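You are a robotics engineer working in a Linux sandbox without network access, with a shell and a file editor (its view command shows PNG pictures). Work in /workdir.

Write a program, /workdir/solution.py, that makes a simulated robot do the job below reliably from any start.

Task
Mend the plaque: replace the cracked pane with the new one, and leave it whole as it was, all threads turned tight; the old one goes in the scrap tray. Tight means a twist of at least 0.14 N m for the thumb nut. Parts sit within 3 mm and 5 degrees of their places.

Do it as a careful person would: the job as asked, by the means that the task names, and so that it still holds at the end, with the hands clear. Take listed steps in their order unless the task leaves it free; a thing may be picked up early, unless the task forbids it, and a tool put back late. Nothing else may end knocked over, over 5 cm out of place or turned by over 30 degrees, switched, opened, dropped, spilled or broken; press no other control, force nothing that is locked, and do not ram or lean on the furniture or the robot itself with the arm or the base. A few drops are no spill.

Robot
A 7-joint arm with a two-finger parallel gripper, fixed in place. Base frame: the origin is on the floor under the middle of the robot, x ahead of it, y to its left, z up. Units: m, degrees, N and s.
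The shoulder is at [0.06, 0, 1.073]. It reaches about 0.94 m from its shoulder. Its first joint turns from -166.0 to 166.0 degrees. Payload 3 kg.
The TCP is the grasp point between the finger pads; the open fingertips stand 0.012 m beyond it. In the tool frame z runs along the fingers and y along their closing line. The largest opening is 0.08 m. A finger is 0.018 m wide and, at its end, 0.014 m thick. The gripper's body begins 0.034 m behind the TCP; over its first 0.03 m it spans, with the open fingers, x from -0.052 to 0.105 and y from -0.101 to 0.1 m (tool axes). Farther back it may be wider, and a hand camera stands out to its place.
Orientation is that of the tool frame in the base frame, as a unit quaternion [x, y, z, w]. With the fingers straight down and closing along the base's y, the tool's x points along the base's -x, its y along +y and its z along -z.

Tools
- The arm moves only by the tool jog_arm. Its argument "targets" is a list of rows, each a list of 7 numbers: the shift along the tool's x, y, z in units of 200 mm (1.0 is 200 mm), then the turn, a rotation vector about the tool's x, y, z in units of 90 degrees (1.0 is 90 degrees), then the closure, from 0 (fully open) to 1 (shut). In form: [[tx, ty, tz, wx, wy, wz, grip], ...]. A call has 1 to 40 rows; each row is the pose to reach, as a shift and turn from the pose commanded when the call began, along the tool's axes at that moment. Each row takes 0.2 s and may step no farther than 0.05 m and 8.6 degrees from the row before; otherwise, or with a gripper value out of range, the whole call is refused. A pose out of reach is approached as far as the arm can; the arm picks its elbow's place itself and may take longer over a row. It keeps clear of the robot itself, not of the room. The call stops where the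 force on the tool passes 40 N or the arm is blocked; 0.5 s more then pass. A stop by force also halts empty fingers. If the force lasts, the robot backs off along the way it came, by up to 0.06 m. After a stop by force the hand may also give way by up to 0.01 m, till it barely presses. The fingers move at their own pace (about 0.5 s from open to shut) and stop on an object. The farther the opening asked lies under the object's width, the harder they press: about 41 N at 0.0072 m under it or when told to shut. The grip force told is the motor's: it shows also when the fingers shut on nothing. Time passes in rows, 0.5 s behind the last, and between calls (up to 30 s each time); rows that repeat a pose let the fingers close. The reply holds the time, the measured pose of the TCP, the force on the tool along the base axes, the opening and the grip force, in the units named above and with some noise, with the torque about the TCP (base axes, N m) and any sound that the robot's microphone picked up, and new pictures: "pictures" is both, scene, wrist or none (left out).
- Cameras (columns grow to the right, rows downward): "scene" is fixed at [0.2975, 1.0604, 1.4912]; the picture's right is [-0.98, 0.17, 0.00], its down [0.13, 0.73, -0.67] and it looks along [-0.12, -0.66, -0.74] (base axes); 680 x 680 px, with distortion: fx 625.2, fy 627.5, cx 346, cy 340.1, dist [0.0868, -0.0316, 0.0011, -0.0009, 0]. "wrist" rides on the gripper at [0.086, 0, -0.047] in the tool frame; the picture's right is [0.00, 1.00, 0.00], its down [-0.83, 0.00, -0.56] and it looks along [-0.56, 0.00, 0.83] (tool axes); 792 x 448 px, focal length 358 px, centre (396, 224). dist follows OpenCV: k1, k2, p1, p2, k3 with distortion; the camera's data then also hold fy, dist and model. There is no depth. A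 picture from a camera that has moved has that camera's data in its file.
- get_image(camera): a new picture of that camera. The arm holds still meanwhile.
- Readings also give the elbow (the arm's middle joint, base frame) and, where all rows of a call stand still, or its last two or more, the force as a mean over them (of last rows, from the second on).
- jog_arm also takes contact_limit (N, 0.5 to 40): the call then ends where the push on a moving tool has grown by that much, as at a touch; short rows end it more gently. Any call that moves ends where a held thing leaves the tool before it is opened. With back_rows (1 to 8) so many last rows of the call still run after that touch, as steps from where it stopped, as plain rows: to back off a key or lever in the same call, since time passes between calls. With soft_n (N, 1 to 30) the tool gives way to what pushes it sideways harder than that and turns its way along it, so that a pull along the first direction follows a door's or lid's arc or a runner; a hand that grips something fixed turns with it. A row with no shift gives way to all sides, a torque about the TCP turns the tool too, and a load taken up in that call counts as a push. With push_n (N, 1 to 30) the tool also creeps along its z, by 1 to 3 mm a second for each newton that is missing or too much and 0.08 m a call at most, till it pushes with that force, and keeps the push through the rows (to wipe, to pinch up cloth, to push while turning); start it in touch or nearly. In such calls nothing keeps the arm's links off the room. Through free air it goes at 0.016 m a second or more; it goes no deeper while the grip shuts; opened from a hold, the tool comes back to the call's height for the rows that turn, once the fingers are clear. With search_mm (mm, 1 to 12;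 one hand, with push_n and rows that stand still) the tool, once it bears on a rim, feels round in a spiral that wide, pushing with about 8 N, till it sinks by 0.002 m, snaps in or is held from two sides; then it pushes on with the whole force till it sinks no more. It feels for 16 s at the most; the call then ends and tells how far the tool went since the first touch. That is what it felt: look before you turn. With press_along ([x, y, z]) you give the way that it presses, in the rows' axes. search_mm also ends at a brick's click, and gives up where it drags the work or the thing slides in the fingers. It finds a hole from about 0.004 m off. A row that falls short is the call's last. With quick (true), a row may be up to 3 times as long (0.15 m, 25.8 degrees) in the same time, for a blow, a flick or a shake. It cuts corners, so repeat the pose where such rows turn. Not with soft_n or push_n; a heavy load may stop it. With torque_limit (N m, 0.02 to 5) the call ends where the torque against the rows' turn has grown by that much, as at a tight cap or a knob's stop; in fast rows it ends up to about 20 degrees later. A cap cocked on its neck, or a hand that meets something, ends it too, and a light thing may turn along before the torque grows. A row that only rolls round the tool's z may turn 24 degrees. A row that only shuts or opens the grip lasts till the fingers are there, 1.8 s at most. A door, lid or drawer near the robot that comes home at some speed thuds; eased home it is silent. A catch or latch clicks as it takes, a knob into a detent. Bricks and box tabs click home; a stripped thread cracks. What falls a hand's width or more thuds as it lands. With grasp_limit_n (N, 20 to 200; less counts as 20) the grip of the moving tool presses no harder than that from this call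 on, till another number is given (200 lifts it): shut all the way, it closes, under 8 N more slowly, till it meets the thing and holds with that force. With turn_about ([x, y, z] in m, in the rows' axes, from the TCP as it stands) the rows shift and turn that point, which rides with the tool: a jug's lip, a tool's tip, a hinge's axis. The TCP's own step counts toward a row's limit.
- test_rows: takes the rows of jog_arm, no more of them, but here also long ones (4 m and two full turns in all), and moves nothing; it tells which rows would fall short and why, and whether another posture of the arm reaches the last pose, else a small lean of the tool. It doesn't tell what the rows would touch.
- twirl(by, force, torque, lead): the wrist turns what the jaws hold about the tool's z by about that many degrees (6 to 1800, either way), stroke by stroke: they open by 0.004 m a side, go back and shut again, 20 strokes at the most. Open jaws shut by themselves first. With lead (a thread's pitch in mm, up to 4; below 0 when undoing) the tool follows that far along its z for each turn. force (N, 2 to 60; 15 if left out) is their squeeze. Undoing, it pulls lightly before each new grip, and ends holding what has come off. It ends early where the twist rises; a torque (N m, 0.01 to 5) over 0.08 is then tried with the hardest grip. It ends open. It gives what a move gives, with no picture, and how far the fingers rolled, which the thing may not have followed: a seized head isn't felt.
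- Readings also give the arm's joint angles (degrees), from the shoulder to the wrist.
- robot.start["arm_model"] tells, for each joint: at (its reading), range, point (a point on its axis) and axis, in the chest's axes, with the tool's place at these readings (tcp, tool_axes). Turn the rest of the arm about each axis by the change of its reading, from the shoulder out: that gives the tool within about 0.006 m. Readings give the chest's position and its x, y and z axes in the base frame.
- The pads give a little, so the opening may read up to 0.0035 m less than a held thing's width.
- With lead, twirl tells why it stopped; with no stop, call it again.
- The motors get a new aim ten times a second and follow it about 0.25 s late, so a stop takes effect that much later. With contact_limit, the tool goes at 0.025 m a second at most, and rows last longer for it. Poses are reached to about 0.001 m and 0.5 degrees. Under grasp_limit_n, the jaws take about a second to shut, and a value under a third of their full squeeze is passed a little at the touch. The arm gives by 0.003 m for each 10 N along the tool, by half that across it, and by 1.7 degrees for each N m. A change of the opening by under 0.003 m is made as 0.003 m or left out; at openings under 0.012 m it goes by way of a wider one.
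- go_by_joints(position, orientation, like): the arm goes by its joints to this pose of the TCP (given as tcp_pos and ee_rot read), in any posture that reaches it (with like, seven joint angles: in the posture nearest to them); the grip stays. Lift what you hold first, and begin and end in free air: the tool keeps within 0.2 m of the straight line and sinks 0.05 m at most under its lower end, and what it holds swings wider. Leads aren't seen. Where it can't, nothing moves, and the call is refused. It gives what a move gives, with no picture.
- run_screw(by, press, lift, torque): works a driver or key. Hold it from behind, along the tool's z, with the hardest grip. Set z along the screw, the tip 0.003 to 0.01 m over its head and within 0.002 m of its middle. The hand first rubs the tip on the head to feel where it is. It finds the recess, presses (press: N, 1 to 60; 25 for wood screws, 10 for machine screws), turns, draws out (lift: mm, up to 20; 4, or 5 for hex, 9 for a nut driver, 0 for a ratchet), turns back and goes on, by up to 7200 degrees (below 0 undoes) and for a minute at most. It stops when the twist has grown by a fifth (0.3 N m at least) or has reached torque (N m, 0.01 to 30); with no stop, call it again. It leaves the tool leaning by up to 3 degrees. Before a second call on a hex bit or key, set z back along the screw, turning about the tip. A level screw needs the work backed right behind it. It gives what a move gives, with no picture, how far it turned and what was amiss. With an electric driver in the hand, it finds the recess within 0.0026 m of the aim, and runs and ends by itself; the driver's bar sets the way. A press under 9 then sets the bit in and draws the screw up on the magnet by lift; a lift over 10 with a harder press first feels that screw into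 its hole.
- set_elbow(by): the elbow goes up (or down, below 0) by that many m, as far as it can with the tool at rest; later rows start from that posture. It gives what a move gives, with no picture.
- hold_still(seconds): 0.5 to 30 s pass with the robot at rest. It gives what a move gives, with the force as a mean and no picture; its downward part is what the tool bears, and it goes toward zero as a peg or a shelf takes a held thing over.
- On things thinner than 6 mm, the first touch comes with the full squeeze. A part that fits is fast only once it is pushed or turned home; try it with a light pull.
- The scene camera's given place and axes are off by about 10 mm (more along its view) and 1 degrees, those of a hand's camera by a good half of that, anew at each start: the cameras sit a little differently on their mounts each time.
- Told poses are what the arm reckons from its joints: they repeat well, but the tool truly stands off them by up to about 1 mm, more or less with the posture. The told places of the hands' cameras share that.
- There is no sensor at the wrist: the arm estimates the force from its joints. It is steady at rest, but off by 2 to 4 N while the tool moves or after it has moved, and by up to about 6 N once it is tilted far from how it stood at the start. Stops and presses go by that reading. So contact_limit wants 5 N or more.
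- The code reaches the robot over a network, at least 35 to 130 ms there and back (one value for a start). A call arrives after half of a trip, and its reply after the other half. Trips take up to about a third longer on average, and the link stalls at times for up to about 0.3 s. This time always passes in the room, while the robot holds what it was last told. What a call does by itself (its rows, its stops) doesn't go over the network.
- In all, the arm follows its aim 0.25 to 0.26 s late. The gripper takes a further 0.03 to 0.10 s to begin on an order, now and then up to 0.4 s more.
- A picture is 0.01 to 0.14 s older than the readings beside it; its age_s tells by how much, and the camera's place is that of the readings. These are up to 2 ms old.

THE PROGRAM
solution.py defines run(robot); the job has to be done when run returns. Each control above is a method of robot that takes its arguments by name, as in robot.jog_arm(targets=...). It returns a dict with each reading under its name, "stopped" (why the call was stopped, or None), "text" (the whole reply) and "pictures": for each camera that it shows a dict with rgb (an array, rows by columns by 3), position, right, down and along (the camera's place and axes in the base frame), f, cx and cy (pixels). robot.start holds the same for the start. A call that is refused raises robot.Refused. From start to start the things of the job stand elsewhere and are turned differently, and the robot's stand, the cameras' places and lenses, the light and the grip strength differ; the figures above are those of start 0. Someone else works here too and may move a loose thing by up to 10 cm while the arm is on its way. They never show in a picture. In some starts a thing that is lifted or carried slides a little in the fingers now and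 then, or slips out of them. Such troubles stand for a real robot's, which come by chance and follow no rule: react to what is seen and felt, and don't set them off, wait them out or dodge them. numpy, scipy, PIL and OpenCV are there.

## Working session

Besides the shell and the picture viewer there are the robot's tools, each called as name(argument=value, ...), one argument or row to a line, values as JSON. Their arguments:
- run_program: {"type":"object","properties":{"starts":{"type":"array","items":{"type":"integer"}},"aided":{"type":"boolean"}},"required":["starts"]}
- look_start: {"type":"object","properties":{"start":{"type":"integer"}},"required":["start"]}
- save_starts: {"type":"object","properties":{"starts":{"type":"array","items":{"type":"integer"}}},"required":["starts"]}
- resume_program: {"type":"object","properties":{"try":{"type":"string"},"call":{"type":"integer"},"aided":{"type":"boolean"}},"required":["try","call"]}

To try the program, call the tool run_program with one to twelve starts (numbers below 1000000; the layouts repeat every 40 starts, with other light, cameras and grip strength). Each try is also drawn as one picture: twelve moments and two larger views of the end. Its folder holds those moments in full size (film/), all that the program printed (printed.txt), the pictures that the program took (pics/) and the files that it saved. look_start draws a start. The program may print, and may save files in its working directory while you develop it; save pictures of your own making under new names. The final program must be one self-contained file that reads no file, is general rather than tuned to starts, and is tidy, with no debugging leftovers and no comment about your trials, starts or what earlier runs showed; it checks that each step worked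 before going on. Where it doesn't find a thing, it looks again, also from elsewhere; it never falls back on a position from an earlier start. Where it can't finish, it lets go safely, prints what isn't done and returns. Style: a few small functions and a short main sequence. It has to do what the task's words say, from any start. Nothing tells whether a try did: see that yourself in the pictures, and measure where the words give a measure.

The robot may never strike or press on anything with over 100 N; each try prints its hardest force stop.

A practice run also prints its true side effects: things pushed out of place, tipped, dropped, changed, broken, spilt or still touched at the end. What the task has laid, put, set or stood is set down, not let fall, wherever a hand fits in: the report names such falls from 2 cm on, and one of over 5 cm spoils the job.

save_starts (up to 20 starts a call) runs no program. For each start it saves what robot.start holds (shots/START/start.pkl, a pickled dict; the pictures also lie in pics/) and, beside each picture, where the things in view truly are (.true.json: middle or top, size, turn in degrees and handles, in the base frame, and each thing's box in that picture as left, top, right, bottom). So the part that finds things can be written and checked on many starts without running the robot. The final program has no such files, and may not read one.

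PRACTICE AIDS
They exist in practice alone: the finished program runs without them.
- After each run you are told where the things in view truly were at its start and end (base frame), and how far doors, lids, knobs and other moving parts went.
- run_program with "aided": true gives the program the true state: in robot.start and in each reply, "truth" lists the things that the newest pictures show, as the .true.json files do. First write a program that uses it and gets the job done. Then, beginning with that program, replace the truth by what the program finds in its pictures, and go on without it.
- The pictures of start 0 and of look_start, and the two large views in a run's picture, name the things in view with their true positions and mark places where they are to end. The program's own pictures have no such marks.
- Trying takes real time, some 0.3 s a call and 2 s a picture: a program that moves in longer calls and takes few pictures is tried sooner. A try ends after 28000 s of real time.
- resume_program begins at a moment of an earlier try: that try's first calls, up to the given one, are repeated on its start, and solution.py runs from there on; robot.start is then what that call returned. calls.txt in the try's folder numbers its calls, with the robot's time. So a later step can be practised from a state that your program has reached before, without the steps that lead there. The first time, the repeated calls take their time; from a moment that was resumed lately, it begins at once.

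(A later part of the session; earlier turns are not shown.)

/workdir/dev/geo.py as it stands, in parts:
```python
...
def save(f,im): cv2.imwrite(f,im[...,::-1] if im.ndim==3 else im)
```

run_program(
  starts=[5008,5009,5010,5011,5012,5013,5014,5015,5016,5017,5018,5019],
)

```text
start 5008: the program ran to its end; ended at 957 s after 298 calls; force stops 0; side effects: none; picture: runs/085_start5008/film.png
truly, at the start (base frame, m): new pane middle [0.191, 0.742, 0.752], turned -45.0 degrees; thumb nut middle [0.249, 0.585, 0.765], turned -45.0 degrees; thumb nut middle [0.317, 0.518, 0.765], turned -45.0 degrees; thumb nut middle [0.381, 0.65, 0.765], turned -45.0 degrees; cracked pane middle [0.332, 0.601, 0.756], turned -45.0 degrees; scrap top [0.502, 0.431, 0.724], turned -45.0 degrees
truly, at the end (base frame, m): new pane middle [0.332, 0.6, 0.756], turned -46.0 degrees; thumb nut middle [0.249, 0.586, 0.765], turned -43.0 degrees; thumb nut middle [0.316, 0.517, 0.765], turned -20.0 degrees; thumb nut middle [0.382, 0.649, 0.765], turned -25.0 degrees; cracked pane middle [0.518, 0.447, 0.726], turned -45.0 degrees; scrap top [0.506, 0.436, 0.724], turned -45.0 degrees; arched plaque middle [0.333, 0.601, 0.742], turned -46.0 degrees; scrap tray middle [0.506, 0.436, 0.733], turned -45.0 degrees; large picture frame middle [0.64, 0.711, 0.727], turned 138.0 degrees; grey frame glass middle [0.64, 0.711, 0.727], turned 138.0 degrees; spotted backing board middle [0.64, 0.711, 0.724], turned 138.0 degrees; silver pickup picture middle [0.418, 0.947, 0.72], its own corners [[0.258, 0.94, 0.72], [0.383, 0.79, 0.72], [0.578, 0.954, 0.72], [0.453, 1.103, 0.72]], 100% lying open; purple brochure page middle [0.441, 0.952, 0.72], its own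 corners [[0.401, 0.781, 0.72], [0.615, 0.977, 0.72], [0.48, 1.124, 0.72], [0.266, 0.928, 0.721]], 100% lying open; black pickup picture middle [0.452, 0.957, 0.721], its own corners [[0.421, 0.777, 0.72], [0.631, 0.987, 0.72], [0.483, 1.136, 0.72], [0.273, 0.926, 0.721]], 100% lying open
The plaque is mended.

start 5009: the program ran to its end; ended at 932 s after 296 calls; force stops 0; side effects: none; picture: runs/085_start5009/film.png
truly, at the start (base frame, m): new pane middle [0.261, 0.742, 0.752], turned -45.0 degrees; thumb nut middle [0.319, 0.586, 0.765], turned -45.0 degrees; thumb nut middle [0.387, 0.518, 0.765], turned -45.0 degrees; thumb nut middle [0.452, 0.65, 0.765], turned -45.0 degrees; cracked pane middle [0.403, 0.601, 0.756], turned -45.0 degrees; scrap top [0.573, 0.432, 0.724], turned -45.0 degrees
truly, at the end (base frame, m): new pane middle [0.403, 0.601, 0.756], turned -46.0 degrees; thumb nut middle [0.32, 0.587, 0.765], turned -64.0 degrees; thumb nut middle [0.387, 0.518, 0.765], turned -22.0 degrees; thumb nut middle [0.453, 0.649, 0.765], turned -23.0 degrees; cracked pane middle [0.589, 0.447, 0.726], turned -45.0 degrees; scrap top [0.577, 0.436, 0.724], turned -45.0 degrees; arched plaque middle [0.404, 0.601, 0.742], turned -46.0 degrees; scrap tray middle [0.577, 0.436, 0.733], turned -45.0 degrees; large picture frame middle [0.71, 0.711, 0.727], turned 138.0 degrees; grey frame glass middle [0.71, 0.711, 0.727], turned 138.0 degrees; spotted backing board middle [0.71, 0.711, 0.724], turned 138.0 degrees; silver pickup picture middle [0.488, 0.947, 0.72], its own corners [[0.328, 0.94, 0.72], [0.453, 0.79, 0.72], [0.649, 0.954, 0.72], [0.523, 1.104, 0.72]], 100% lying open; purple brochure page middle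 [0.511, 0.953, 0.72], its own corners [[0.472, 0.781, 0.72], [0.685, 0.977, 0.72], [0.55, 1.124, 0.72], [0.336, 0.928, 0.721]], 100% lying open; black pickup picture middle [0.522, 0.957, 0.721], its own corners [[0.491, 0.778, 0.72], [0.701, 0.988, 0.72], [0.553, 1.136, 0.72], [0.343, 0.926, 0.721]], 100% lying open
The plaque is mended.

start 5010: the program ran to its end; ended at 937 s after 284 calls; force stops 0; side effects: none; picture: runs/085_start5010/film.png
truly, at the start (base frame, m): new pane middle [0.191, 0.672, 0.752], turned -45.0 degrees; thumb nut middle [0.249, 0.515, 0.765], turned -45.0 degrees; thumb nut middle [0.317, 0.447, 0.765], turned -45.0 degrees; thumb nut middle [0.381, 0.579, 0.765], turned -45.0 degrees; cracked pane middle [0.332, 0.53, 0.756], turned -45.0 degrees; scrap top [0.502, 0.361, 0.724], turned -45.0 degrees; arched plaque middle [0.332, 0.53, 0.742], turned -45.0 degrees; scrap tray middle [0.502, 0.361, 0.733], turned -45.0 degrees
truly, at the end (base frame, m): new pane middle [0.334, 0.531, 0.756], turned -46.0 degrees; thumb nut middle [0.249, 0.516, 0.765], turned -52.0 degrees; thumb nut middle [0.316, 0.447, 0.765], turned -21.0 degrees; thumb nut middle [0.382, 0.579, 0.765], turned -19.0 degrees; cracked pane middle [0.519, 0.376, 0.726], turned -45.0 degrees; scrap top [0.506, 0.365, 0.724], turned -45.0 degrees; arched plaque middle [0.333, 0.531, 0.742], turned -46.0 degrees; scrap tray middle [0.506, 0.365, 0.733], turned -45.0 degrees; large picture frame middle [0.64, 0.64, 0.727], turned 138.0 degrees; grey frame glass middle [0.64, 0.64, 0.727], turned 138.0 degrees; spotted backing board middle [0.64, 0.64, 0.724], turned 138.0 degrees; silver pickup picture middle [0.418, 0.876,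 0.72], its own corners [[0.257, 0.869, 0.72], [0.383, 0.72, 0.72], [0.578, 0.884, 0.72], [0.452, 1.033, 0.72]], 100% lying open; purple brochure page middle [0.44, 0.882, 0.72], its own corners [[0.401, 0.71, 0.72], [0.615, 0.906, 0.72], [0.479, 1.054, 0.72], [0.266, 0.858, 0.721]], 100% lying open; black pickup picture middle [0.451, 0.886, 0.721], its own corners [[0.421, 0.707, 0.72], [0.631, 0.917, 0.72], [0.482, 1.065, 0.72], [0.272, 0.855, 0.721]], 100% lying open
The plaque is mended.

start 5011: the program ran to its end; ended at 912 s after 284 calls; force stops 0; side effects: none; picture: runs/085_start5011/film.png
truly, at the start (base frame, m): new pane middle [0.155, 0.778, 0.752], turned -45.0 degrees; thumb nut middle [0.213, 0.621, 0.765], turned -45.0 degrees; thumb nut middle [0.281, 0.553, 0.765], turned -45.0 degrees; thumb nut middle [0.346, 0.685, 0.765], turned -45.0 degrees; cracked pane middle [0.297, 0.636, 0.756], turned -45.0 degrees; scrap top [0.467, 0.467, 0.724], turned -45.0 degrees; brass hanger middle [0.634, 0.231, 0.735], turned -45.0 degrees; wall bumper middle [0.651, 0.282, 0.735], turned -45.0 degrees; wall bumper middle [0.685, 0.248, 0.735], turned -45.0 degrees; wall bumper middle [0.685, 0.316, 0.735], turned -45.0 degrees; wall bumper middle [0.719, 0.282, 0.735], turned -45.0 degrees; left steel tab middle [0.758, 0.168, 0.746], turned to 100.0 degrees (shut 0.0, open 100.0); scrap tray middle [0.467, 0.467, 0.733], turned -45.0 degrees; far left steel tab middle [0.836, 0.186, 0.746], turned to 100.0 degrees (shut 0.0, open 100.0); blue frame middle [0.824, 0.103, 0.731], turned -45.0 degrees
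truly, at the end (base frame, m): new pane middle [0.297, 0.636, 0.756], turned -46.0 degrees; thumb nut middle [0.214, 0.622, 0.765], turned -55.0 degrees; thumb nut middle [0.281, 0.553, 0.765], turned -29.0 degrees; thumb nut middle [0.347, 0.685, 0.765], turned -26.0 degrees; cracked pane middle [0.483, 0.482, 0.726], turned -45.0 degrees; scrap top [0.47, 0.471, 0.724], turned -45.0 degrees; arched plaque middle [0.297, 0.637, 0.742], turned -46.0 degrees; scrap tray middle [0.47, 0.471, 0.733], turned -45.0 degrees; large picture frame middle [0.604, 0.746, 0.727], turned 138.0 degrees; grey frame glass middle [0.604, 0.746, 0.727], turned 138.0 degrees; spotted backing board middle [0.604, 0.746, 0.724], turned 138.0 degrees; silver pickup picture middle [0.382, 0.982, 0.72], its own corners [[0.222, 0.975, 0.72], [0.347, 0.826, 0.72], [0.542, 0.99, 0.72], [0.417, 1.139, 0.72]], 100% lying open; purple brochure page middle [0.405, 0.988, 0.72], its own corners [[0.366, 0.816, 0.72], [0.579, 1.012, 0.72], [0.444, 1.16, 0.72], [0.23, 0.964, 0.721]], 100% lying open; black pickup picture middle [0.416, 0.992, 0.721], its own corners [[0.385, 0.813, 0.72], [0.595, 1.023, 0.72], [0.447, 1.171, 0.72], [0.237, 0.961, 0.721]], 100% lying open
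truly, parts that move: left steel tab turns from 0 (shut) to 100 (open) degrees: 100 at the start, 100 to 100 on the way, 100 at the end; far left steel tab turns from 0 (shut) to 100 (open) degrees: 100 at the start, 100 to 100 on the way, 100 at the end
The plaque is mended.

start 5012: the program ran to its end; ended at 904 s after 284 calls; force stops 0; side effects: none; picture: runs/085_start5012/film.png
truly, at the start (base frame, m): new pane middle [0.332, 0.672, 0.752], turned -45.0 degrees; thumb nut middle [0.39, 0.515, 0.765], turned -45.0 degrees; thumb nut middle [0.458, 0.447, 0.765], turned -45.0 degrees; thumb nut middle [0.522, 0.579, 0.765], turned -45.0 degrees; cracked pane middle [0.473, 0.53, 0.756], turned -45.0 degrees; scrap top [0.643, 0.361, 0.724], turned -45.0 degrees; scrap tray middle [0.643, 0.361, 0.733], turned -45.0 degrees; brass hanger middle [0.811, 0.125, 0.735], turned -45.0 degrees; arched plaque middle [0.474, 0.531, 0.742], turned -45.0 degrees; wall bumper middle [0.828, 0.176, 0.735], turned -45.0 degrees
truly, at the end (base frame, m): new pane middle [0.474, 0.53, 0.756], turned -46.0 degrees; thumb nut middle [0.391, 0.516, 0.765], turned -52.0 degrees; thumb nut middle [0.458, 0.447, 0.765], turned -13.0 degrees; thumb nut middle [0.524, 0.579, 0.765], turned -22.0 degrees; cracked pane middle [0.66, 0.376, 0.726], turned -45.0 degrees; scrap top [0.647, 0.365, 0.724], turned -45.0 degrees; arched plaque middle [0.474, 0.531, 0.742], turned -46.0 degrees; scrap tray middle [0.647, 0.365, 0.733], turned -45.0 degrees; large picture frame middle [0.781, 0.64, 0.727], turned 138.0 degrees; grey frame glass middle [0.781, 0.64, 0.727], turned 138.0 degrees; spotted backing board middle [0.781, 0.64, 0.724],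 turned 138.0 degrees; silver pickup picture middle [0.559, 0.876, 0.72], its own corners [[0.399, 0.869, 0.72], [0.524, 0.72, 0.72], [0.719, 0.884, 0.72], [0.594, 1.033, 0.72]], 100% lying open; purple brochure page middle [0.582, 0.882, 0.72], its own corners [[0.542, 0.71, 0.72], [0.756, 0.906, 0.72], [0.621, 1.054, 0.72], [0.407, 0.858, 0.721]], 100% lying open; black pickup picture middle [0.593, 0.886, 0.721], its own corners [[0.562, 0.707, 0.72], [0.772, 0.917, 0.72], [0.624, 1.065, 0.72], [0.414, 0.855, 0.721]], 100% lying open
The plaque is mended.

start 5013: the program ran to its end; ended at 967 s after 312 calls; force stops 0; side effects: none; picture: runs/085_start5013/film.png
truly, at the start (base frame, m): new pane middle [0.261, 0.672, 0.752], turned -45.0 degrees; thumb nut middle [0.319, 0.515, 0.765], turned -45.0 degrees; thumb nut middle [0.387, 0.447, 0.765], turned -45.0 degrees; thumb nut middle [0.452, 0.579, 0.765], turned -45.0 degrees; cracked pane middle [0.403, 0.53, 0.756], turned -45.0 degrees; scrap top [0.573, 0.361, 0.724], turned -45.0 degrees; scrap tray middle [0.573, 0.361, 0.733], turned -45.0 degrees; arched plaque middle [0.403, 0.53, 0.742], turned -45.0 degrees
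truly, at the end (base frame, m): new pane middle [0.404, 0.531, 0.756], turned -46.0 degrees; thumb nut middle [0.319, 0.516, 0.765], turned -49.0 degrees; thumb nut middle [0.387, 0.447, 0.765], turned -22.0 degrees; thumb nut middle [0.452, 0.579, 0.765], turned -24.0 degrees; cracked pane middle [0.588, 0.377, 0.726], turned -45.0 degrees; scrap top [0.576, 0.364, 0.724], turned -45.0 degrees; arched plaque middle [0.403, 0.53, 0.742], turned -46.0 degrees; scrap tray middle [0.576, 0.364, 0.733], turned -45.0 degrees; large picture frame middle [0.71, 0.64, 0.727], turned 138.0 degrees; grey frame glass middle [0.71, 0.64, 0.727], turned 138.0 degrees; spotted backing board middle [0.71, 0.64, 0.724], turned 138.0 degrees; silver pickup picture middle [0.488, 0.876, 0.72], its own corners [[0.328, 0.869, 0.72], [0.453, 0.72, 0.72], [0.649, 0.884, 0.72], [0.523, 1.033, 0.72]], 100% lying open; purple brochure page middle [0.511, 0.882, 0.72], its own corners [[0.472, 0.71, 0.72], [0.685, 0.906, 0.72], [0.55, 1.054, 0.72], [0.336, 0.858, 0.721]], 100% lying open; black pickup picture middle [0.522, 0.886, 0.721], its own corners [[0.492, 0.707, 0.72], [0.701, 0.917, 0.72], [0.553, 1.065, 0.72], [0.343, 0.855, 0.721]], 100% lying open
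fit_nut: a nut is no longer where it was seen
The plaque is mended.

start 5014: the program ran to its end; ended at 2553 s after 1176 calls; force stops 0; side effects: none; picture: runs/085_start5014/film.png
truly, at the start (base frame, m): new pane middle [0.297, 0.778, 0.752], turned -45.0 degrees; thumb nut middle [0.355, 0.621, 0.765], turned -45.0 degrees; thumb nut middle [0.423, 0.553, 0.765], turned -45.0 degrees; thumb nut middle [0.487, 0.685, 0.765], turned -45.0 degrees; cracked pane middle [0.438, 0.636, 0.756], turned -45.0 degrees; scrap top [0.608, 0.467, 0.724], turned -45.0 degrees; arched plaque middle [0.438, 0.636, 0.742], turned -45.0 degrees; scrap tray middle [0.608, 0.467, 0.733], turned -45.0 degrees
truly, at the end (base frame, m): new pane middle [0.438, 0.636, 0.756], turned -45.0 degrees; thumb nut middle [0.355, 0.621, 0.765], turned -45.0 degrees; thumb nut middle [0.422, 0.553, 0.765], turned -22.0 degrees; thumb nut middle [0.538, 0.576, 0.731], turned 135.0 degrees; cracked pane middle [0.625, 0.483, 0.726], turned -45.0 degrees; scrap top [0.613, 0.471, 0.724], turned -45.0 degrees; arched plaque middle [0.438, 0.636, 0.742], turned -45.0 degrees; scrap tray middle [0.613, 0.471, 0.733], turned -45.0 degrees; large picture frame middle [0.746, 0.746, 0.727], turned 138.0 degrees; grey frame glass middle [0.746, 0.746, 0.727], turned 138.0 degrees; spotted backing board middle [0.746, 0.746, 0.724], turned 138.0 degrees; silver pickup picture middle [0.524, 0.982, 0.72], its own corners [[0.364, 0.975, 0.72], [0.489, 0.826, 0.72], [0.684, 0.989, 0.72], [0.559, 1.139, 0.72]], 100% lying open; purple brochure page middle [0.547, 0.988, 0.72], its own corners [[0.507, 0.816, 0.72], [0.721, 1.012, 0.72], [0.586, 1.16, 0.72], [0.372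, 0.964, 0.721]], 100% lying open; black pickup picture middle [0.558, 0.992, 0.721], its own corners [[0.527, 0.813, 0.72], [0.737, 1.023, 0.72], [0.589, 1.171, 0.72], [0.379, 0.961, 0.721]], 100% lying open
fit_nut: a nut does not come tight
fit_nut: a nut does not stand upright
fit_nut: a nut does not stand upright
fit_nut: a nut does not stand upright
fit_nut: a nut does not stand upright
fit_nut: a nut does not stand upright
fit_nut: a nut does not stand upright
Not done: do up nut 1

start 5015: the program ran to its end; ended at 1016 s after 335 calls; force stops 0; side effects: none; picture: runs/085_start5015/film.png
truly, at the start (base frame, m): new pane middle [0.226, 0.778, 0.752], turned -45.0 degrees; thumb nut middle [0.284, 0.621, 0.765], turned -45.0 degrees; thumb nut middle [0.352, 0.553, 0.765], turned -45.0 degrees; thumb nut middle [0.416, 0.685, 0.765], turned -45.0 degrees; cracked pane middle [0.367, 0.636, 0.756], turned -45.0 degrees; scrap top [0.537, 0.467, 0.724], turned -45.0 degrees
truly, at the end (base frame, m): new pane middle [0.369, 0.637, 0.756], turned -46.0 degrees; thumb nut middle [0.285, 0.622, 0.765], turned -47.0 degrees; thumb nut middle [0.352, 0.554, 0.765], turned -20.0 degrees; thumb nut middle [0.417, 0.685, 0.765], turned -25.0 degrees; cracked pane middle [0.554, 0.481, 0.726], turned -45.0 degrees; scrap top [0.541, 0.471, 0.724], turned -45.0 degrees; arched plaque middle [0.368, 0.637, 0.742], turned -46.0 degrees; scrap tray middle [0.541, 0.471, 0.733], turned -45.0 degrees; large picture frame middle [0.675, 0.746, 0.727], turned 138.0 degrees; grey frame glass middle [0.675, 0.746, 0.727], turned 138.0 degrees; spotted backing board middle [0.675, 0.746, 0.724], turned 138.0 degrees; silver pickup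 picture middle [0.453, 0.982, 0.72], its own corners [[0.293, 0.975, 0.72], [0.418, 0.826, 0.72], [0.613, 0.99, 0.72], [0.488, 1.139, 0.72]], 100% lying open; purple brochure page middle [0.475, 0.988, 0.72], its own corners [[0.436, 0.816, 0.72], [0.65, 1.012, 0.72], [0.515, 1.16, 0.72], [0.301, 0.964, 0.721]], 100% lying open; black pickup picture middle [0.487, 0.992, 0.721], its own corners [[0.456, 0.813, 0.72], [0.666, 1.023, 0.72], [0.517, 1.172, 0.72], [0.308, 0.961, 0.721]], 100% lying open
remove_nut: stopped in row 18: the held thing left the tool; the commanded pose is now the measured one
The plaque is mended.

start 5016: the program ran to its end; ended at 925 s after 284 calls; force stops 0; side effects: none; picture: runs/085_start5016/film.png
truly, at the start (base frame, m): new pane middle [0.332, 0.742, 0.752], turned -45.0 degrees; thumb nut middle [0.39, 0.585, 0.765], turned -45.0 degrees; thumb nut middle [0.458, 0.518, 0.765], turned -45.0 degrees; thumb nut middle [0.523, 0.65, 0.765], turned -45.0 degrees; cracked pane middle [0.474, 0.601, 0.756], turned -45.0 degrees; scrap top [0.643, 0.431, 0.724], turned -45.0 degrees
truly, at the end (base frame, m): new pane middle [0.474, 0.601, 0.756], turned -45.0 degrees; thumb nut middle [0.389, 0.585, 0.765], turned -50.0 degrees; thumb nut middle [0.458, 0.518, 0.765], turned -21.0 degrees; thumb nut middle [0.521, 0.65, 0.765], turned -27.0 degrees; cracked pane middle [0.661, 0.446, 0.726], turned -45.0 degrees; scrap top [0.648, 0.435, 0.724], turned -45.0 degrees; arched plaque middle [0.473, 0.601, 0.742], turned -45.0 degrees; scrap tray middle [0.648, 0.435, 0.733], turned -45.0 degrees; large picture frame middle [0.781, 0.711, 0.727], turned 138.0 degrees; grey frame glass middle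 [0.781, 0.711, 0.727], turned 138.0 degrees; spotted backing board middle [0.781, 0.711, 0.724], turned 138.0 degrees; silver pickup picture middle [0.559, 0.947, 0.72], its own corners [[0.399, 0.94, 0.72], [0.524, 0.79, 0.72], [0.72, 0.954, 0.72], [0.594, 1.103, 0.72]], 100% lying open; purple brochure page middle [0.582, 0.952, 0.72], its own corners [[0.543, 0.781, 0.72], [0.756, 0.977, 0.72], [0.621, 1.124, 0.72], [0.407, 0.928, 0.721]], 100% lying open; black pickup picture middle [0.593, 0.957, 0.721], its own corners [[0.562, 0.777, 0.72], [0.773, 0.987, 0.72], [0.624, 1.136, 0.72], [0.414, 0.926, 0.721]], 100% lying open
The plaque is mended.

start 5017: the program ran to its end; ended at 958 s after 312 calls; force stops 0; side effects: none; picture: runs/085_start5017/film.png
truly, at the start (base frame, m): new pane middle [0.368, 0.707, 0.752], turned -45.0 degrees; thumb nut middle [0.426, 0.55, 0.765], turned -45.0 degrees; thumb nut middle [0.494, 0.482, 0.765], turned -45.0 degrees; thumb nut middle [0.558, 0.614, 0.765], turned -45.0 degrees; cracked pane middle [0.509, 0.566, 0.756], turned -45.0 degrees; scrap top [0.679, 0.396, 0.724], turned -45.0 degrees
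truly, at the end (base frame, m): new pane middle [0.509, 0.565, 0.756], turned -45.0 degrees; thumb nut middle [0.426, 0.551, 0.765], turned -54.0 degrees; thumb nut middle [0.493, 0.482, 0.765], turned -24.0 degrees; thumb nut middle [0.559, 0.614, 0.765], turned -26.0 degrees; cracked pane middle [0.696, 0.41, 0.726], turned -45.0 degrees; scrap top [0.682, 0.399, 0.724], turned -45.0 degrees; arched plaque middle [0.51, 0.566, 0.742], turned -46.0 degrees; scrap tray middle [0.682, 0.399, 0.733], turned -45.0 degrees; large picture frame middle [0.817, 0.675, 0.727], turned 138.0 degrees; grey frame glass middle [0.817, 0.675, 0.727], turned 138.0 degrees; spotted backing board middle [0.817, 0.675, 0.724], turned 138.0 degrees; silver pickup picture middle [0.595, 0.911, 0.72], its own corners [[0.434, 0.904, 0.72], [0.56, 0.755, 0.72], [0.755, 0.919, 0.72], [0.63, 1.068, 0.72]], 100% lying open; purple brochure page middle [0.617, 0.917, 0.72], its own corners [[0.578, 0.745, 0.72], [0.792, 0.941, 0.72], [0.657, 1.089, 0.72], [0.443, 0.893, 0.721]], 100% lying open; black pickup picture middle [0.629, 0.921, 0.721], its own corners [[0.598, 0.742, 0.72], [0.808, 0.952, 0.72], [0.659, 1.101, 0.72], [0.449, 0.891, 0.721]], 100% lying open
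fit_nut: a nut is no longer where it was seen
The plaque is mended.

start 5018: the program ran to its end; ended at 927 s after 284 calls; force stops 0; side effects: none; picture: runs/085_start5018/film.png
truly, at the start (base frame, m): new pane middle [0.191, 0.742, 0.752], turned -45.0 degrees; thumb nut middle [0.249, 0.586, 0.765], turned -45.0 degrees; thumb nut middle [0.317, 0.518, 0.765], turned -45.0 degrees; thumb nut middle [0.381, 0.65, 0.765], turned -45.0 degrees; cracked pane middle [0.332, 0.601, 0.756], turned -45.0 degrees; scrap top [0.502, 0.432, 0.724], turned -45.0 degrees; arched plaque middle [0.332, 0.601, 0.742], turned -45.0 degrees
truly, at the end (base frame, m): new pane middle [0.332, 0.602, 0.756], turned -46.0 degrees; thumb nut middle [0.249, 0.587, 0.765], turned -51.0 degrees; thumb nut middle [0.316, 0.518, 0.765], turned -27.0 degrees; thumb nut middle [0.382, 0.649, 0.765], turned -22.0 degrees; cracked pane middle [0.518, 0.448, 0.726], turned -45.0 degrees; scrap top [0.506, 0.436, 0.724], turned -45.0 degrees; arched plaque middle [0.333, 0.601, 0.742], turned -46.0 degrees; scrap tray middle [0.506, 0.436, 0.733], turned -45.0 degrees; large picture frame middle [0.64, 0.711, 0.727], turned 138.0 degrees; grey frame glass middle [0.64, 0.711, 0.727], turned 138.0 degrees; spotted backing board middle [0.64, 0.711, 0.724], turned 138.0 degrees; silver pickup picture middle [0.418, 0.947, 0.72], its own corners [[0.257, 0.94, 0.72], [0.383, 0.79, 0.72], [0.578, 0.954, 0.72], [0.452, 1.104, 0.72]], 100% lying open; purple brochure page middle [0.44, 0.953, 0.72], its own corners [[0.401, 0.781, 0.72], [0.615, 0.977, 0.72], [0.479, 1.124, 0.72], [0.266, 0.928, 0.721]], 100% lying open; black pickup picture middle [0.451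, 0.957, 0.721], its own corners [[0.421, 0.778, 0.72], [0.631, 0.988, 0.72], [0.482, 1.136, 0.72], [0.272, 0.926, 0.721]], 100% lying open
The plaque is mended.

start 5019: the program ran to its end; ended at 953 s after 312 calls; force stops 0; side effects: none; picture: runs/085_start5019/film.png
truly, at the start (base frame, m): new pane middle [0.262, 0.742, 0.752], turned -45.0 degrees; thumb nut middle [0.32, 0.585, 0.765], turned -45.0 degrees; thumb nut middle [0.387, 0.518, 0.765], turned -45.0 degrees; thumb nut middle [0.452, 0.65, 0.765], turned -45.0 degrees; cracked pane middle [0.403, 0.601, 0.756], turned -45.0 degrees; scrap top [0.573, 0.431, 0.724], turned -45.0 degrees; scrap tray middle [0.573, 0.431, 0.733], turned -45.0 degrees; brass hanger middle [0.74, 0.196, 0.735], turned -45.0 degrees; wall bumper middle [0.757, 0.247, 0.735], turned -45.0 degrees; wall bumper middle [0.791, 0.213, 0.735], turned -45.0 degrees
truly, at the end (base frame, m): new pane middle [0.404, 0.601, 0.756], turned -46.0 degrees; thumb nut middle [0.32, 0.587, 0.765], turned -46.0 degrees; thumb nut middle [0.387, 0.518, 0.765], turned -6.0 degrees; thumb nut middle [0.453, 0.649, 0.765], turned -18.0 degrees; cracked pane middle [0.589, 0.448, 0.726], turned -45.0 degrees; scrap top [0.577, 0.436, 0.724], turned -45.0 degrees; arched plaque middle [0.404, 0.601, 0.742], turned -46.0 degrees; scrap tray middle [0.577, 0.436, 0.733], turned -45.0 degrees; large picture frame middle [0.711, 0.711, 0.727], turned 138.0 degrees; grey frame glass middle [0.711, 0.711, 0.727], turned 138.0 degrees; spotted backing board middle [0.711, 0.711, 0.724], turned 138.0 degrees; silver pickup picture middle [0.489, 0.947, 0.72], its own corners [[0.328, 0.94, 0.72], [0.454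, 0.79, 0.72], [0.649, 0.954, 0.72], [0.524, 1.103, 0.72]], 100% lying open; purple brochure page middle [0.511, 0.952, 0.72], its own corners [[0.472, 0.781, 0.72], [0.686, 0.977, 0.72], [0.551, 1.124, 0.72], [0.337, 0.928, 0.721]], 100% lying open; black pickup picture middle [0.523, 0.957, 0.721], its own corners [[0.492, 0.777, 0.72], [0.702, 0.987, 0.72], [0.553, 1.136, 0.72], [0.343, 0.926, 0.721]], 100% lying open
fit_nut: a nut is no longer where it was seen
The plaque is mended.
```

View /workdir/runs/085_start5014/film.png

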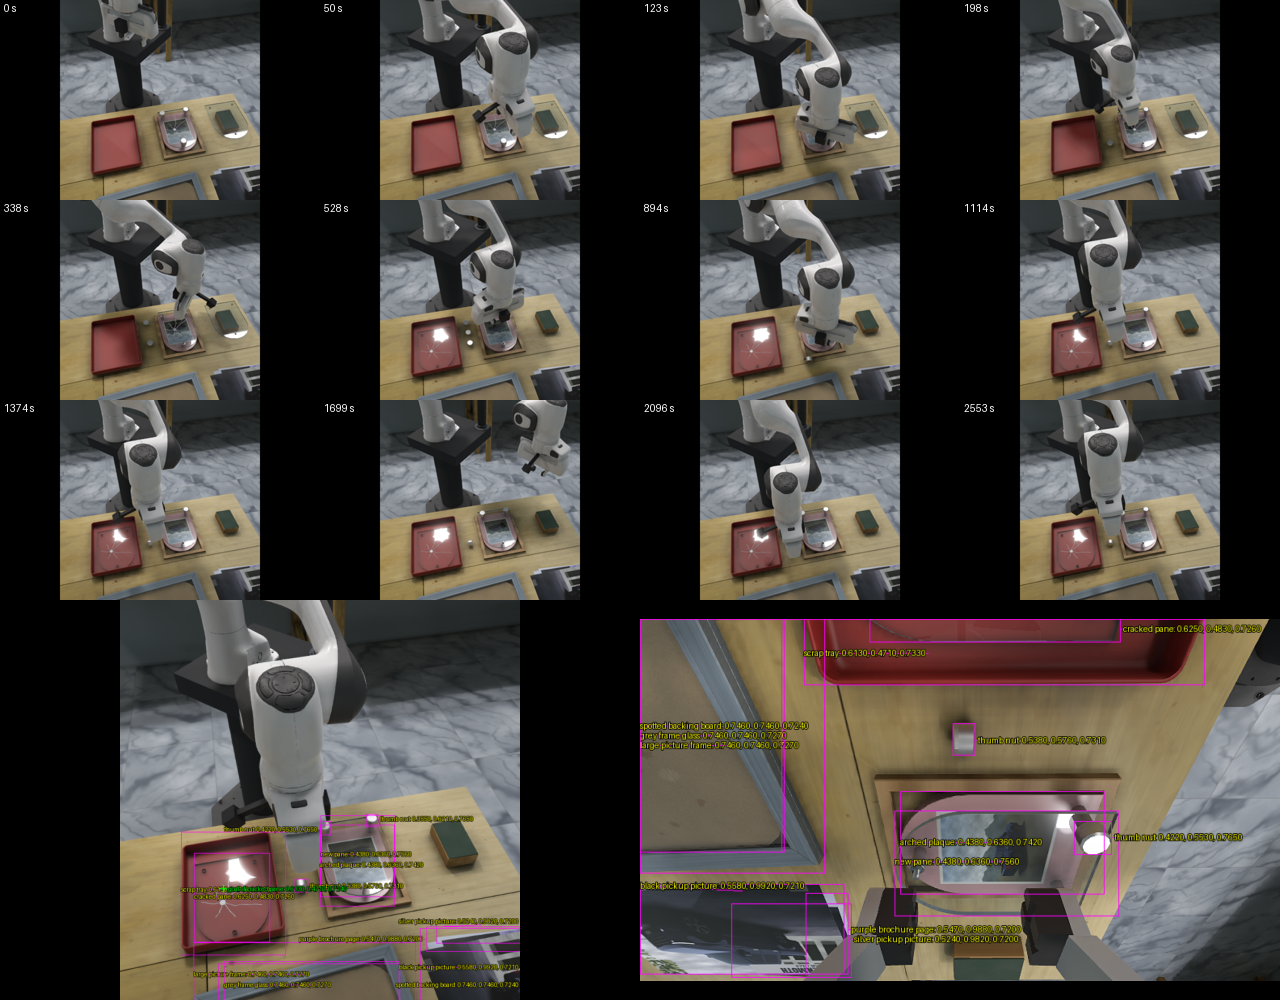

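```bash
cd /workdir && ls runs/085_start5014 && ls runs/085_start5014/pics | wc -l && sed -n 255,345p runs/085_start5014/calls.txt | cut -c1-260; ls dev | tr '\n' ' '; cat mk.sh; cat dev/ql.sh
```

```text
calls.txt
film
film.png
pics
printed.txt
solution.py
686
255 803.6 s jog_arm
256 805.8 s jog_arm
257 808.3 s go_by_joints
258 808.4 s get_image
259 813.4 s go_by_joints
260 813.5 s get_image
261 814.4 s go_by_joints
262 814.5 s get_image
263 819.6 s go_by_joints
264 819.7 s get_image
265 822.7 s go_by_joints
266 822.8 s get_image
267 825.8 s go_by_joints
268 825.9 s get_image
269 828.8 s go_by_joints
270 829.0 s get_image
271 831.9 s go_by_joints
272 832.0 s get_image
273 838.0 s go_by_joints
274 839.1 s jog_arm
275 840.5 s jog_arm
276 840.6 s get_image
277 843.1 s jog_arm
278 844.3 s jog_arm
279 847.1 s jog_arm
280 852.4 s jog_arm
281 853.9 s jog_arm
282 863.0 s jog_arm
283 873.2 s jog_arm
284 883.4 s jog_arm
285 893.8 s jog_arm
286 904.1 s jog_arm
287 906.8 s jog_arm
288 950.1 s twirl
289 951.2 s hold_still
290 952.5 s jog_arm
291 954.3 s jog_arm
292 956.3 s jog_arm
293 959.0 s go_by_joints
294 959.2 s get_image
295 964.3 s go_by_joints
296 964.5 s get_image
297 966.3 s go_by_joints
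298 966.5 s get_image
299 969.4 s go_by_joints
300 969.5 s get_image
301 972.4 s go_by_joints
302 972.5 s get_image
303 975.5 s go_by_joints
304 975.6 s get_image
305 980.7 s go_by_joints
306 980.8 s get_image
307 983.8 s go_by_joints
308 983.9 s get_image
309 986.8 s go_by_joints
310 987.0 s get_image
311 989.9 s go_by_joints
312 990.0 s get_image
313 996.5 s go_by_joints
314 996.6 s get_image
315 1001.7 s go_by_joints
316 1001.8 s get_image
317 1004.7 s go_by_joints
318 1005.7 s jog_arm
319 1007.1 s jog_arm
320 1007.2 s get_image
321 1009.7 s jog_arm
322 1010.9 s jog_arm
323 1015.3 s jog_arm
324 1017.9 s jog_arm
325 1019.4 s jog_arm
326 1020.6 s jog_arm
327 1022.6 s jog_arm
328 1025.6 s go_by_joints
329 1025.7 s get_image
330 1028.6 s go_by_joints
331 1028.8 s get_image
332 1031.7 s go_by_joints
333 1031.8 s get_image
334 1034.7 s go_by_joints
335 1034.8 s get_image
336 1040.7 s go_by_joints
337 1040.9 s get_image
338 1045.9 s go_by_joints
339 1046.0 s get_image
340 1047.7 s go_by_joints
341 1048.7 s jog_arm
342 1050.1 s jog_arm
343 1050.2 s get_image
344 1052.7 s jog_arm
345 1053.9 s jog_arm
base.py bench1.py crop.py ctx.py ctx2.py ctx3.py ctx_now.py drops.py e1.py e10.py e11.py e12.py e13.py e14.py e15.py e16.py e17.py e18.py e19.py e2.py e20.py e21.py e22.py e23.py e3.py e4.py e5.py e6.py e7.py e8.py e9.py fk4.py fp.py fp2.py fp3.py fp4.py fp5.py fs.py fs2.py fs3.py fs4.py geo.py kin.py m.py mount20.py nl.sh pf.py pl.sh ql.sh reach.py s1.py s2.py s3.py t.py tc.py tcal.py tcal2.py tcal3.py te.py tn.py to.py to2.py to3.py tp.py tq.py tr.py tri.py tt.py tw.py cd /workdir; cat src/a_head.py src/b_see.py src/c_arm.py src/d_job.py "$@" src/z_dev.py > solution.py; python3 -m py_compile solution.py; date
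for n in "$@"; do d=$(ls -d runs/$n*|tail -1); echo "=== $d"; grep "^!!\|## hold\|## locate_fallen\|OLD(\|NEW(\|REFUSED\|stopped\|^[0-9]* slide_pane\|Error" $d/log.txt | grep -v "touch<" | sed 's/ Tz [-0-9.]*//; s/N([^)]*)//g; s/PL([^)]*)//; s/  */ /g; s/lift_fallen_pane/LF/; s/ jog_ t[0-9]*//; s/<scrap_old_p[a-z]*//; s/<fit_new_p[a-z]*//; s/## locate_fallen_pane/##/; s/np.float64//; s/\(\.[0-9][0-9][0-9][0-9]\)[0-9]*/\1/g' | cut -c1-150; done
```

```bash
cd /workdir && ls runs/085_start5014/pics | sed -n 130,200p | tr '\n' ' '; cat src/z_dev.py; cat dev/nl.sh; cat dev/ctx3.py; cat dev/e20.py; cat dev/m.py dev/crop.py
```

```text
1129_wrist.png 1131_wrist.json 1131_wrist.png 1133_wrist.json 1133_wrist.png 1135_wrist.json 1135_wrist.png 1139_wrist.json 1139_wrist.png 1148_wrist.json 1148_wrist.png 1150_wrist.json 1150_wrist.png 1152_wrist.json 1152_wrist.png 1154_wrist.json 1154_wrist.png 1156_wrist.json 1156_wrist.png 1158_wrist.json 1158_wrist.png 1162_wrist.json 1162_wrist.png 1171_wrist.json 1171_wrist.png 1173_wrist.json 1173_wrist.png 1175_wrist.json 1175_wrist.png 1177_wrist.json 1177_wrist.png 1179_wrist.json 1179_wrist.png 1181_wrist.json 1181_wrist.png 1185_wrist.json 1185_wrist.png 1195_wrist.json 1195_wrist.png 1197_wrist.json 1197_wrist.png 1199_wrist.json 1199_wrist.png 1201_wrist.json 1201_wrist.png 1203_wrist.json 1203_wrist.png 1205_wrist.json 1205_wrist.png 1209_wrist.json 1209_wrist.png 1218_wrist.json 1218_wrist.png 1220_wrist.json 1220_wrist.png 1222_wrist.json 1222_wrist.png 1224_wrist.json 1224_wrist.png 1226_wrist.json 1226_wrist.png 1228_wrist.json 1228_wrist.png 1232_wrist.json 1232_wrist.png 126_wrist.json 126_wrist.png 129_wrist.json 129_wrist.png 131_wrist.json 131_wrist.png 
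# ---- development wrapper
import pickle, time, traceback, sys
np.set_printoptions(precision=4, suppress=True, linewidth=200)
_LOG = open('log.txt', 'w')
def log(*a): print(*a, file=_LOG, flush=True)
_SKIP = ('t:', 'tcp_pos', 'ee_rot', 'contact_force', 'ft_torque', 'finger_gap', 'grasp_force', 'joint angles', 'elbow', 'chest', 'joints allow', 'mean force')
_SHORT = {'thumb nut': 'N', 'cracked pane': 'OLD', 'new pane': 'NEW', 'arched plaque': 'PL', 'scrap tray': 'TR'}
class _Spy:
    def __init__(s, robot):
        s.r = robot; s.start = robot.start; s.Refused = robot.Refused; s.n = 0; s.F = np.eye(4); s.seen = {}; s.last = robot.start
        for t in robot.start.get('truth') or []:
            if t['name'] in ('cracked pane', 'arched plaque') and (robot.start['t'] < 1 or t['name'] == 'arched plaque'):
                B = turn(z=round(t['yaw'] / 45) * 45); c = (B[:3, :3].T @ t['centre']).round(2); s.F = B @ shift(c[0], c[1], .72)
        s.aided = bool(robot.start.get('truth'))
    def __getattr__(s, name):
        def call(**kw):
            s.n += 1
            f = sys._getframe(1); names = []
            while f and f.f_code.co_name != 'run': names.append(f.f_code.co_name); f = f.f_back
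            who = '<'.join(n for n in names if n not in ('follow', 'move', '<listcomp>', 'outer', 'attempt'))[:44]
            try: r = getattr(s.r, name)(**kw)
            except s.Refused as e:
                log(s.n, who, 'REFUSED', e); raise
            if name == 'get_image':
                d = dict(r['pictures'][kw['camera']]); d['truth'] = r.get('truth'); d['F'] = s.F; d['who'] = who; d['q'] = s.last['joint angles']; d['tcp'] = s.last['tcp_pos']; d['quat'] = s.last['ee_rot']
                pickle.dump(d, open(f'{s.n:03d}.pkl', 'wb')); log(s.n, who, 'PIC')
            elif 'tcp_pos' in r:
                s.last = r; B = s.F[:3, :3].T
                log(s.n, who, name[:4], f"t{r['t']:.0f}", (apply(np.linalg.inv(s.F), r['tcp_pos']) * 1e3).round(1), 'F', (B @ r['contact_force']).round(0), 'Tz', r['ft_torque'][2], 'g', round(r['finger_gap'] * 1e3, 1), round(r['grasp_force']),
                    'q', ' '.join(str(round(v)) for v in r['joint angles']), '|'.join(l for l in r['text'].split('\n') if not l.startswith(_SKIP))[:150])
            out = []
            for t in r.get('truth') or []:
                if t['name'] in _SHORT:
                    c = apply(np.linalg.inv(s.F), t['centre']) * 1e3; yaw = (t['yaw'] - rotvec(s.F)[2] + 180) % 360 - 180
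                    k = _SHORT[t['name']]; st = np.r_[c, 0 if k == 'N' else yaw, t['tilt'] / 3]
                    old = s.seen.setdefault(k, [])
                    if not any(abs(o - st).max() < .9 for o in old[-(30 if k == 'N' else 1):]):
                        old.append(st); out.append(f"{k}({c[0]:.1f},{c[1]:.1f},{c[2]:.0f} y{yaw:.0f} t{t['tilt']} h{(t['foot_top_z'][1]-t['foot_top_z'][0])*1e3:.0f})")
            if out: log('      >>', *out)
            return r
        return call
def _where(p):
    w = between(SPY.F, p); return f"({w[0,3]*1e3:.1f},{w[1,3]*1e3:.1f} y{rotvec(w)[2]:.1f})"
def _watch(owner, name, show):
    inner = owner[name] if isinstance(owner, dict) else getattr(owner, name)
    def outer(*a, **k):
        r = inner(*a, **k); log('##', name, show(r, a)); return r
    if isinstance(owner, dict): owner[name] = outer
    else: setattr(owner, name, outer)
_watch(globals(), 'locate', lambda r, a: f"z{a[1][0][2]*1e3:.0f} {_where(r[0])} {r[1]:.2f}")
_watch(globals(), 'fit_photo', lambda r, a: f"{_where(r[0])} {r[2]:.2f}")
_watch(globals(), 'nut_over_seat', lambda r, a: r)
_watch(globals(), 'clearest_grasp', lambda r, a: (r[1][6], round(r[0][2, 3] - .72, 4)))
_watch(globals(), 'locate_nut', lambda r, a: f"{(between(SPY.F, r[0])[:3, 3] * 1e3).round(1)} axis {between(SPY.F, r[0])[:3, 2].round(2)} {r[1]:.2f}")
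if 'locate_fallen_pane' in globals(): _watch(globals(), 'locate_fallen_pane', lambda r, a: f"from {_where(a[1])} {(between(SPY.F, r[0])[:3, 3] * 1e3).round(1)} rot {rotvec(between(SPY.F, r[0])).round()} {r[1]:.2f}")
_watch(globals(), 'plan_hook', lambda r, a: r and ('## hold', tuple(np.round(r[0], 3).tolist()), np.round(r[2])))
def _ctx(r, a):
    open('ctx.txt', 'w').write(repr((float(sum(SPY.start['pictures']['scene']['position'])), a[1].plaque.tolist(), a[0].mount.tolist())) + ',\n'); SPY.F = a[1].plaque
_watch(globals(), 'survey_plaque', _ctx)
_ns = nut_scores
def nut_scores(*a):
    r = _ns(*a)
    if sys._getframe(1).f_code.co_name == 'pick_nut': log('## hover', r.max().round(2))
    return r
_match = match
def match(*a, **k):
    r = _match(*a, **k)
    if sys._getframe(1).f_code.co_name in ('spot_at_bench_edge', 'find_plaque'): log('## match', _where(r[0]), round(r[1], 2))
    return r
_print = print
def print(*a, **k):
    if 'file' not in k: _print('!!', *a, file=_LOG, flush=True)
    _print(*a, **k)
_run = run
def run(robot):
    global SPY
    SPY = _Spy(robot)
    try: _run(SPY)
    except Exception:
        log(traceback.format_exc()); print(traceback.format_exc()[-150:])
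# nut story of a run
grep -E "locate_nut|!!|clearest|hover|>> .*N\(|grip<drop|left the tool|close_on_nut.*stopped|grip<set_nut" runs/$1/log.txt | sed -E 's/ F \[[^]]*\] Tz [-0-9.]*//; s/; the commanded.*//; s/(OLD|NEW|PL|TR)\([^)]*\) ?//g; s/<[a-z_<]* jog_//; s/ +/ /g; s/stopped in row/stop/; s/the force on the tool changed.*/F/' | cut -c1-130
def context(robot):
    arm = Arm(robot)
    t = [t for t in robot.r.get_image(camera='wrist')['truth'] if t['name'] == 'arched plaque'][0]
    guess = shift(*t['centre'][:2], BENCH_HEIGHT) @ turn(z=t['yaw']); robot.F = guess
    views = [arm.look(guess @ shift(x), 0.12, [roll])[0] for x, roll in ((0, 90), (-0.06, 0), (0.06, 0), (0, -90), (0, -180))]
    P, arm.mount, _ = fit_photo(views, guess); robot.F = P
    return arm, SimpleNamespace(plaque=P, tray=P @ shift(.24), block=P @ shift(-.2), nuts=[P @ shift(*s) for s in NUT_SPOTS], scrap=None)
def run(robot):
    arm, bench = context(robot)
    for _ in range(2):
        try: scrap_old_pane(arm, bench); log('!! DONE'); break
        except (Trouble, robot.Refused) as e: log('!!', e); arm.let_go()
import sys,glob,pickle,numpy as np
from PIL import Image
R=sys.argv[1]
R=sorted(glob.glob('/workdir/runs/*'))[int(R)] if R.startswith('-') else sorted(glob.glob(f'/workdir/runs/{R}*'))[0]
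cols=int(sys.argv[2]); ims=[Image.fromarray(pickle.load(open(f'{R}/{n}.pkl','rb'))['rgb']) for n in sys.argv[3:]]
w=max(i.width for i in ims); h=max(i.height for i in ims)
M=Image.new('RGB',(cols*w,-(-len(ims)//cols)*h))
for k,i in enumerate(ims): M.paste(i,((k%cols)*w,(k//cols)*h))
M.save('/workdir/pics/m.jpg',quality=92)
import sys; sys.path.insert(0,'dev')
from to import *
from PIL import Image
def crop(p,mount,pt,r=40,S=260):
    v=View(p,mount); px=v.middle+v.focus*v.rays(apply(p['F'],pt))[:2]
    return Image.fromarray(p['rgb']).crop((int(px[0])-r,int(px[1])-r,int(px[0])+r,int(px[1])+r)).resize((S,S),Image.BICUBIC)
if __name__=='__main__':
    ims=[]
    P,pl,m=load('runs/028_start31')
    ims+=[crop(P[n],m,[.1291,-.0312,.011]) for n in (235,237,239,241,243,247)]
    P,pl,m=load('runs/026_start20')
    ims+=[crop(P[n],m,[.1018,-.0995,.008]) for n in (289,291,293,295)]
    ims+=[crop(P[n],m,[.115,-.0196,.008]) for n in (289,291)]
    M=Image.new('RGB',(260*6,520))
    for k,i in enumerate(ims): M.paste(i,((k%6)*260,(k//6)*260))
    M.save('pics/m.jpg',quality=92)
```

```bash
cd /workdir && ls runs/085_start5014/pics | grep png | sed 's/_wrist.png//' | sort -n | sed -n 60,125p | tr '\n' ' '; ls runs/085_start5014/film; cat runs/085_start5014/pics/1232_wrist.json
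```

```text
269 271 273 275 277 279 284 304 306 308 310 312 314 316 318 322 343 345 347 349 351 353 355 357 359 361 363 366 370 379 381 383 385 387 389 393 403 405 407 409 411 413 417 426 429 431 433 435 437 441 450 452 454 456 458 461 465 474 476 478 480 482 484 488 502 504 00_0s.png
01_50s.png
02_123s.png
03_198s.png
04_338s.png
05_528s.png
06_894s.png
07_1114s.png
08_1374s.png
09_1699s.png
10_2096s.png
11_2553s.png
{"position": [0.5994, 0.6364, 0.8081], "right": [0.7121, -0.7021, -0.0031], "down": [-0.5787, -0.5895, 0.5635], "along": [-0.3974, -0.3995, -0.8262], "f": 357.5, "cx": 396.0, "cy": 224.0, "age_s": 0.04}
```

```bash
cd /workdir && cat > dev/mp.py <<'E'
import sys,glob
from PIL import Image
R=sorted(glob.glob(f'/workdir/runs/{sys.argv[1]}*'))[0]
cols=int(sys.argv[2]); ims=[Image.open(f'{R}/pics/{n}_wrist.png') for n in sys.argv[3:]]
w=max(i.width for i in ims); h=max(i.height for i in ims)
M=Image.new('RGB',(cols*w,-(-len(ims)//cols)*h))
for k,i in enumerate(ims): M.paste(i,((k%cols)*w,(k//cols)*h))
M.save('/workdir/pics/m.jpg',quality=92)
E
python3 dev/mp.py 085_start5014 2 308 312 322 343 345 370
```

```text
(no output)
```

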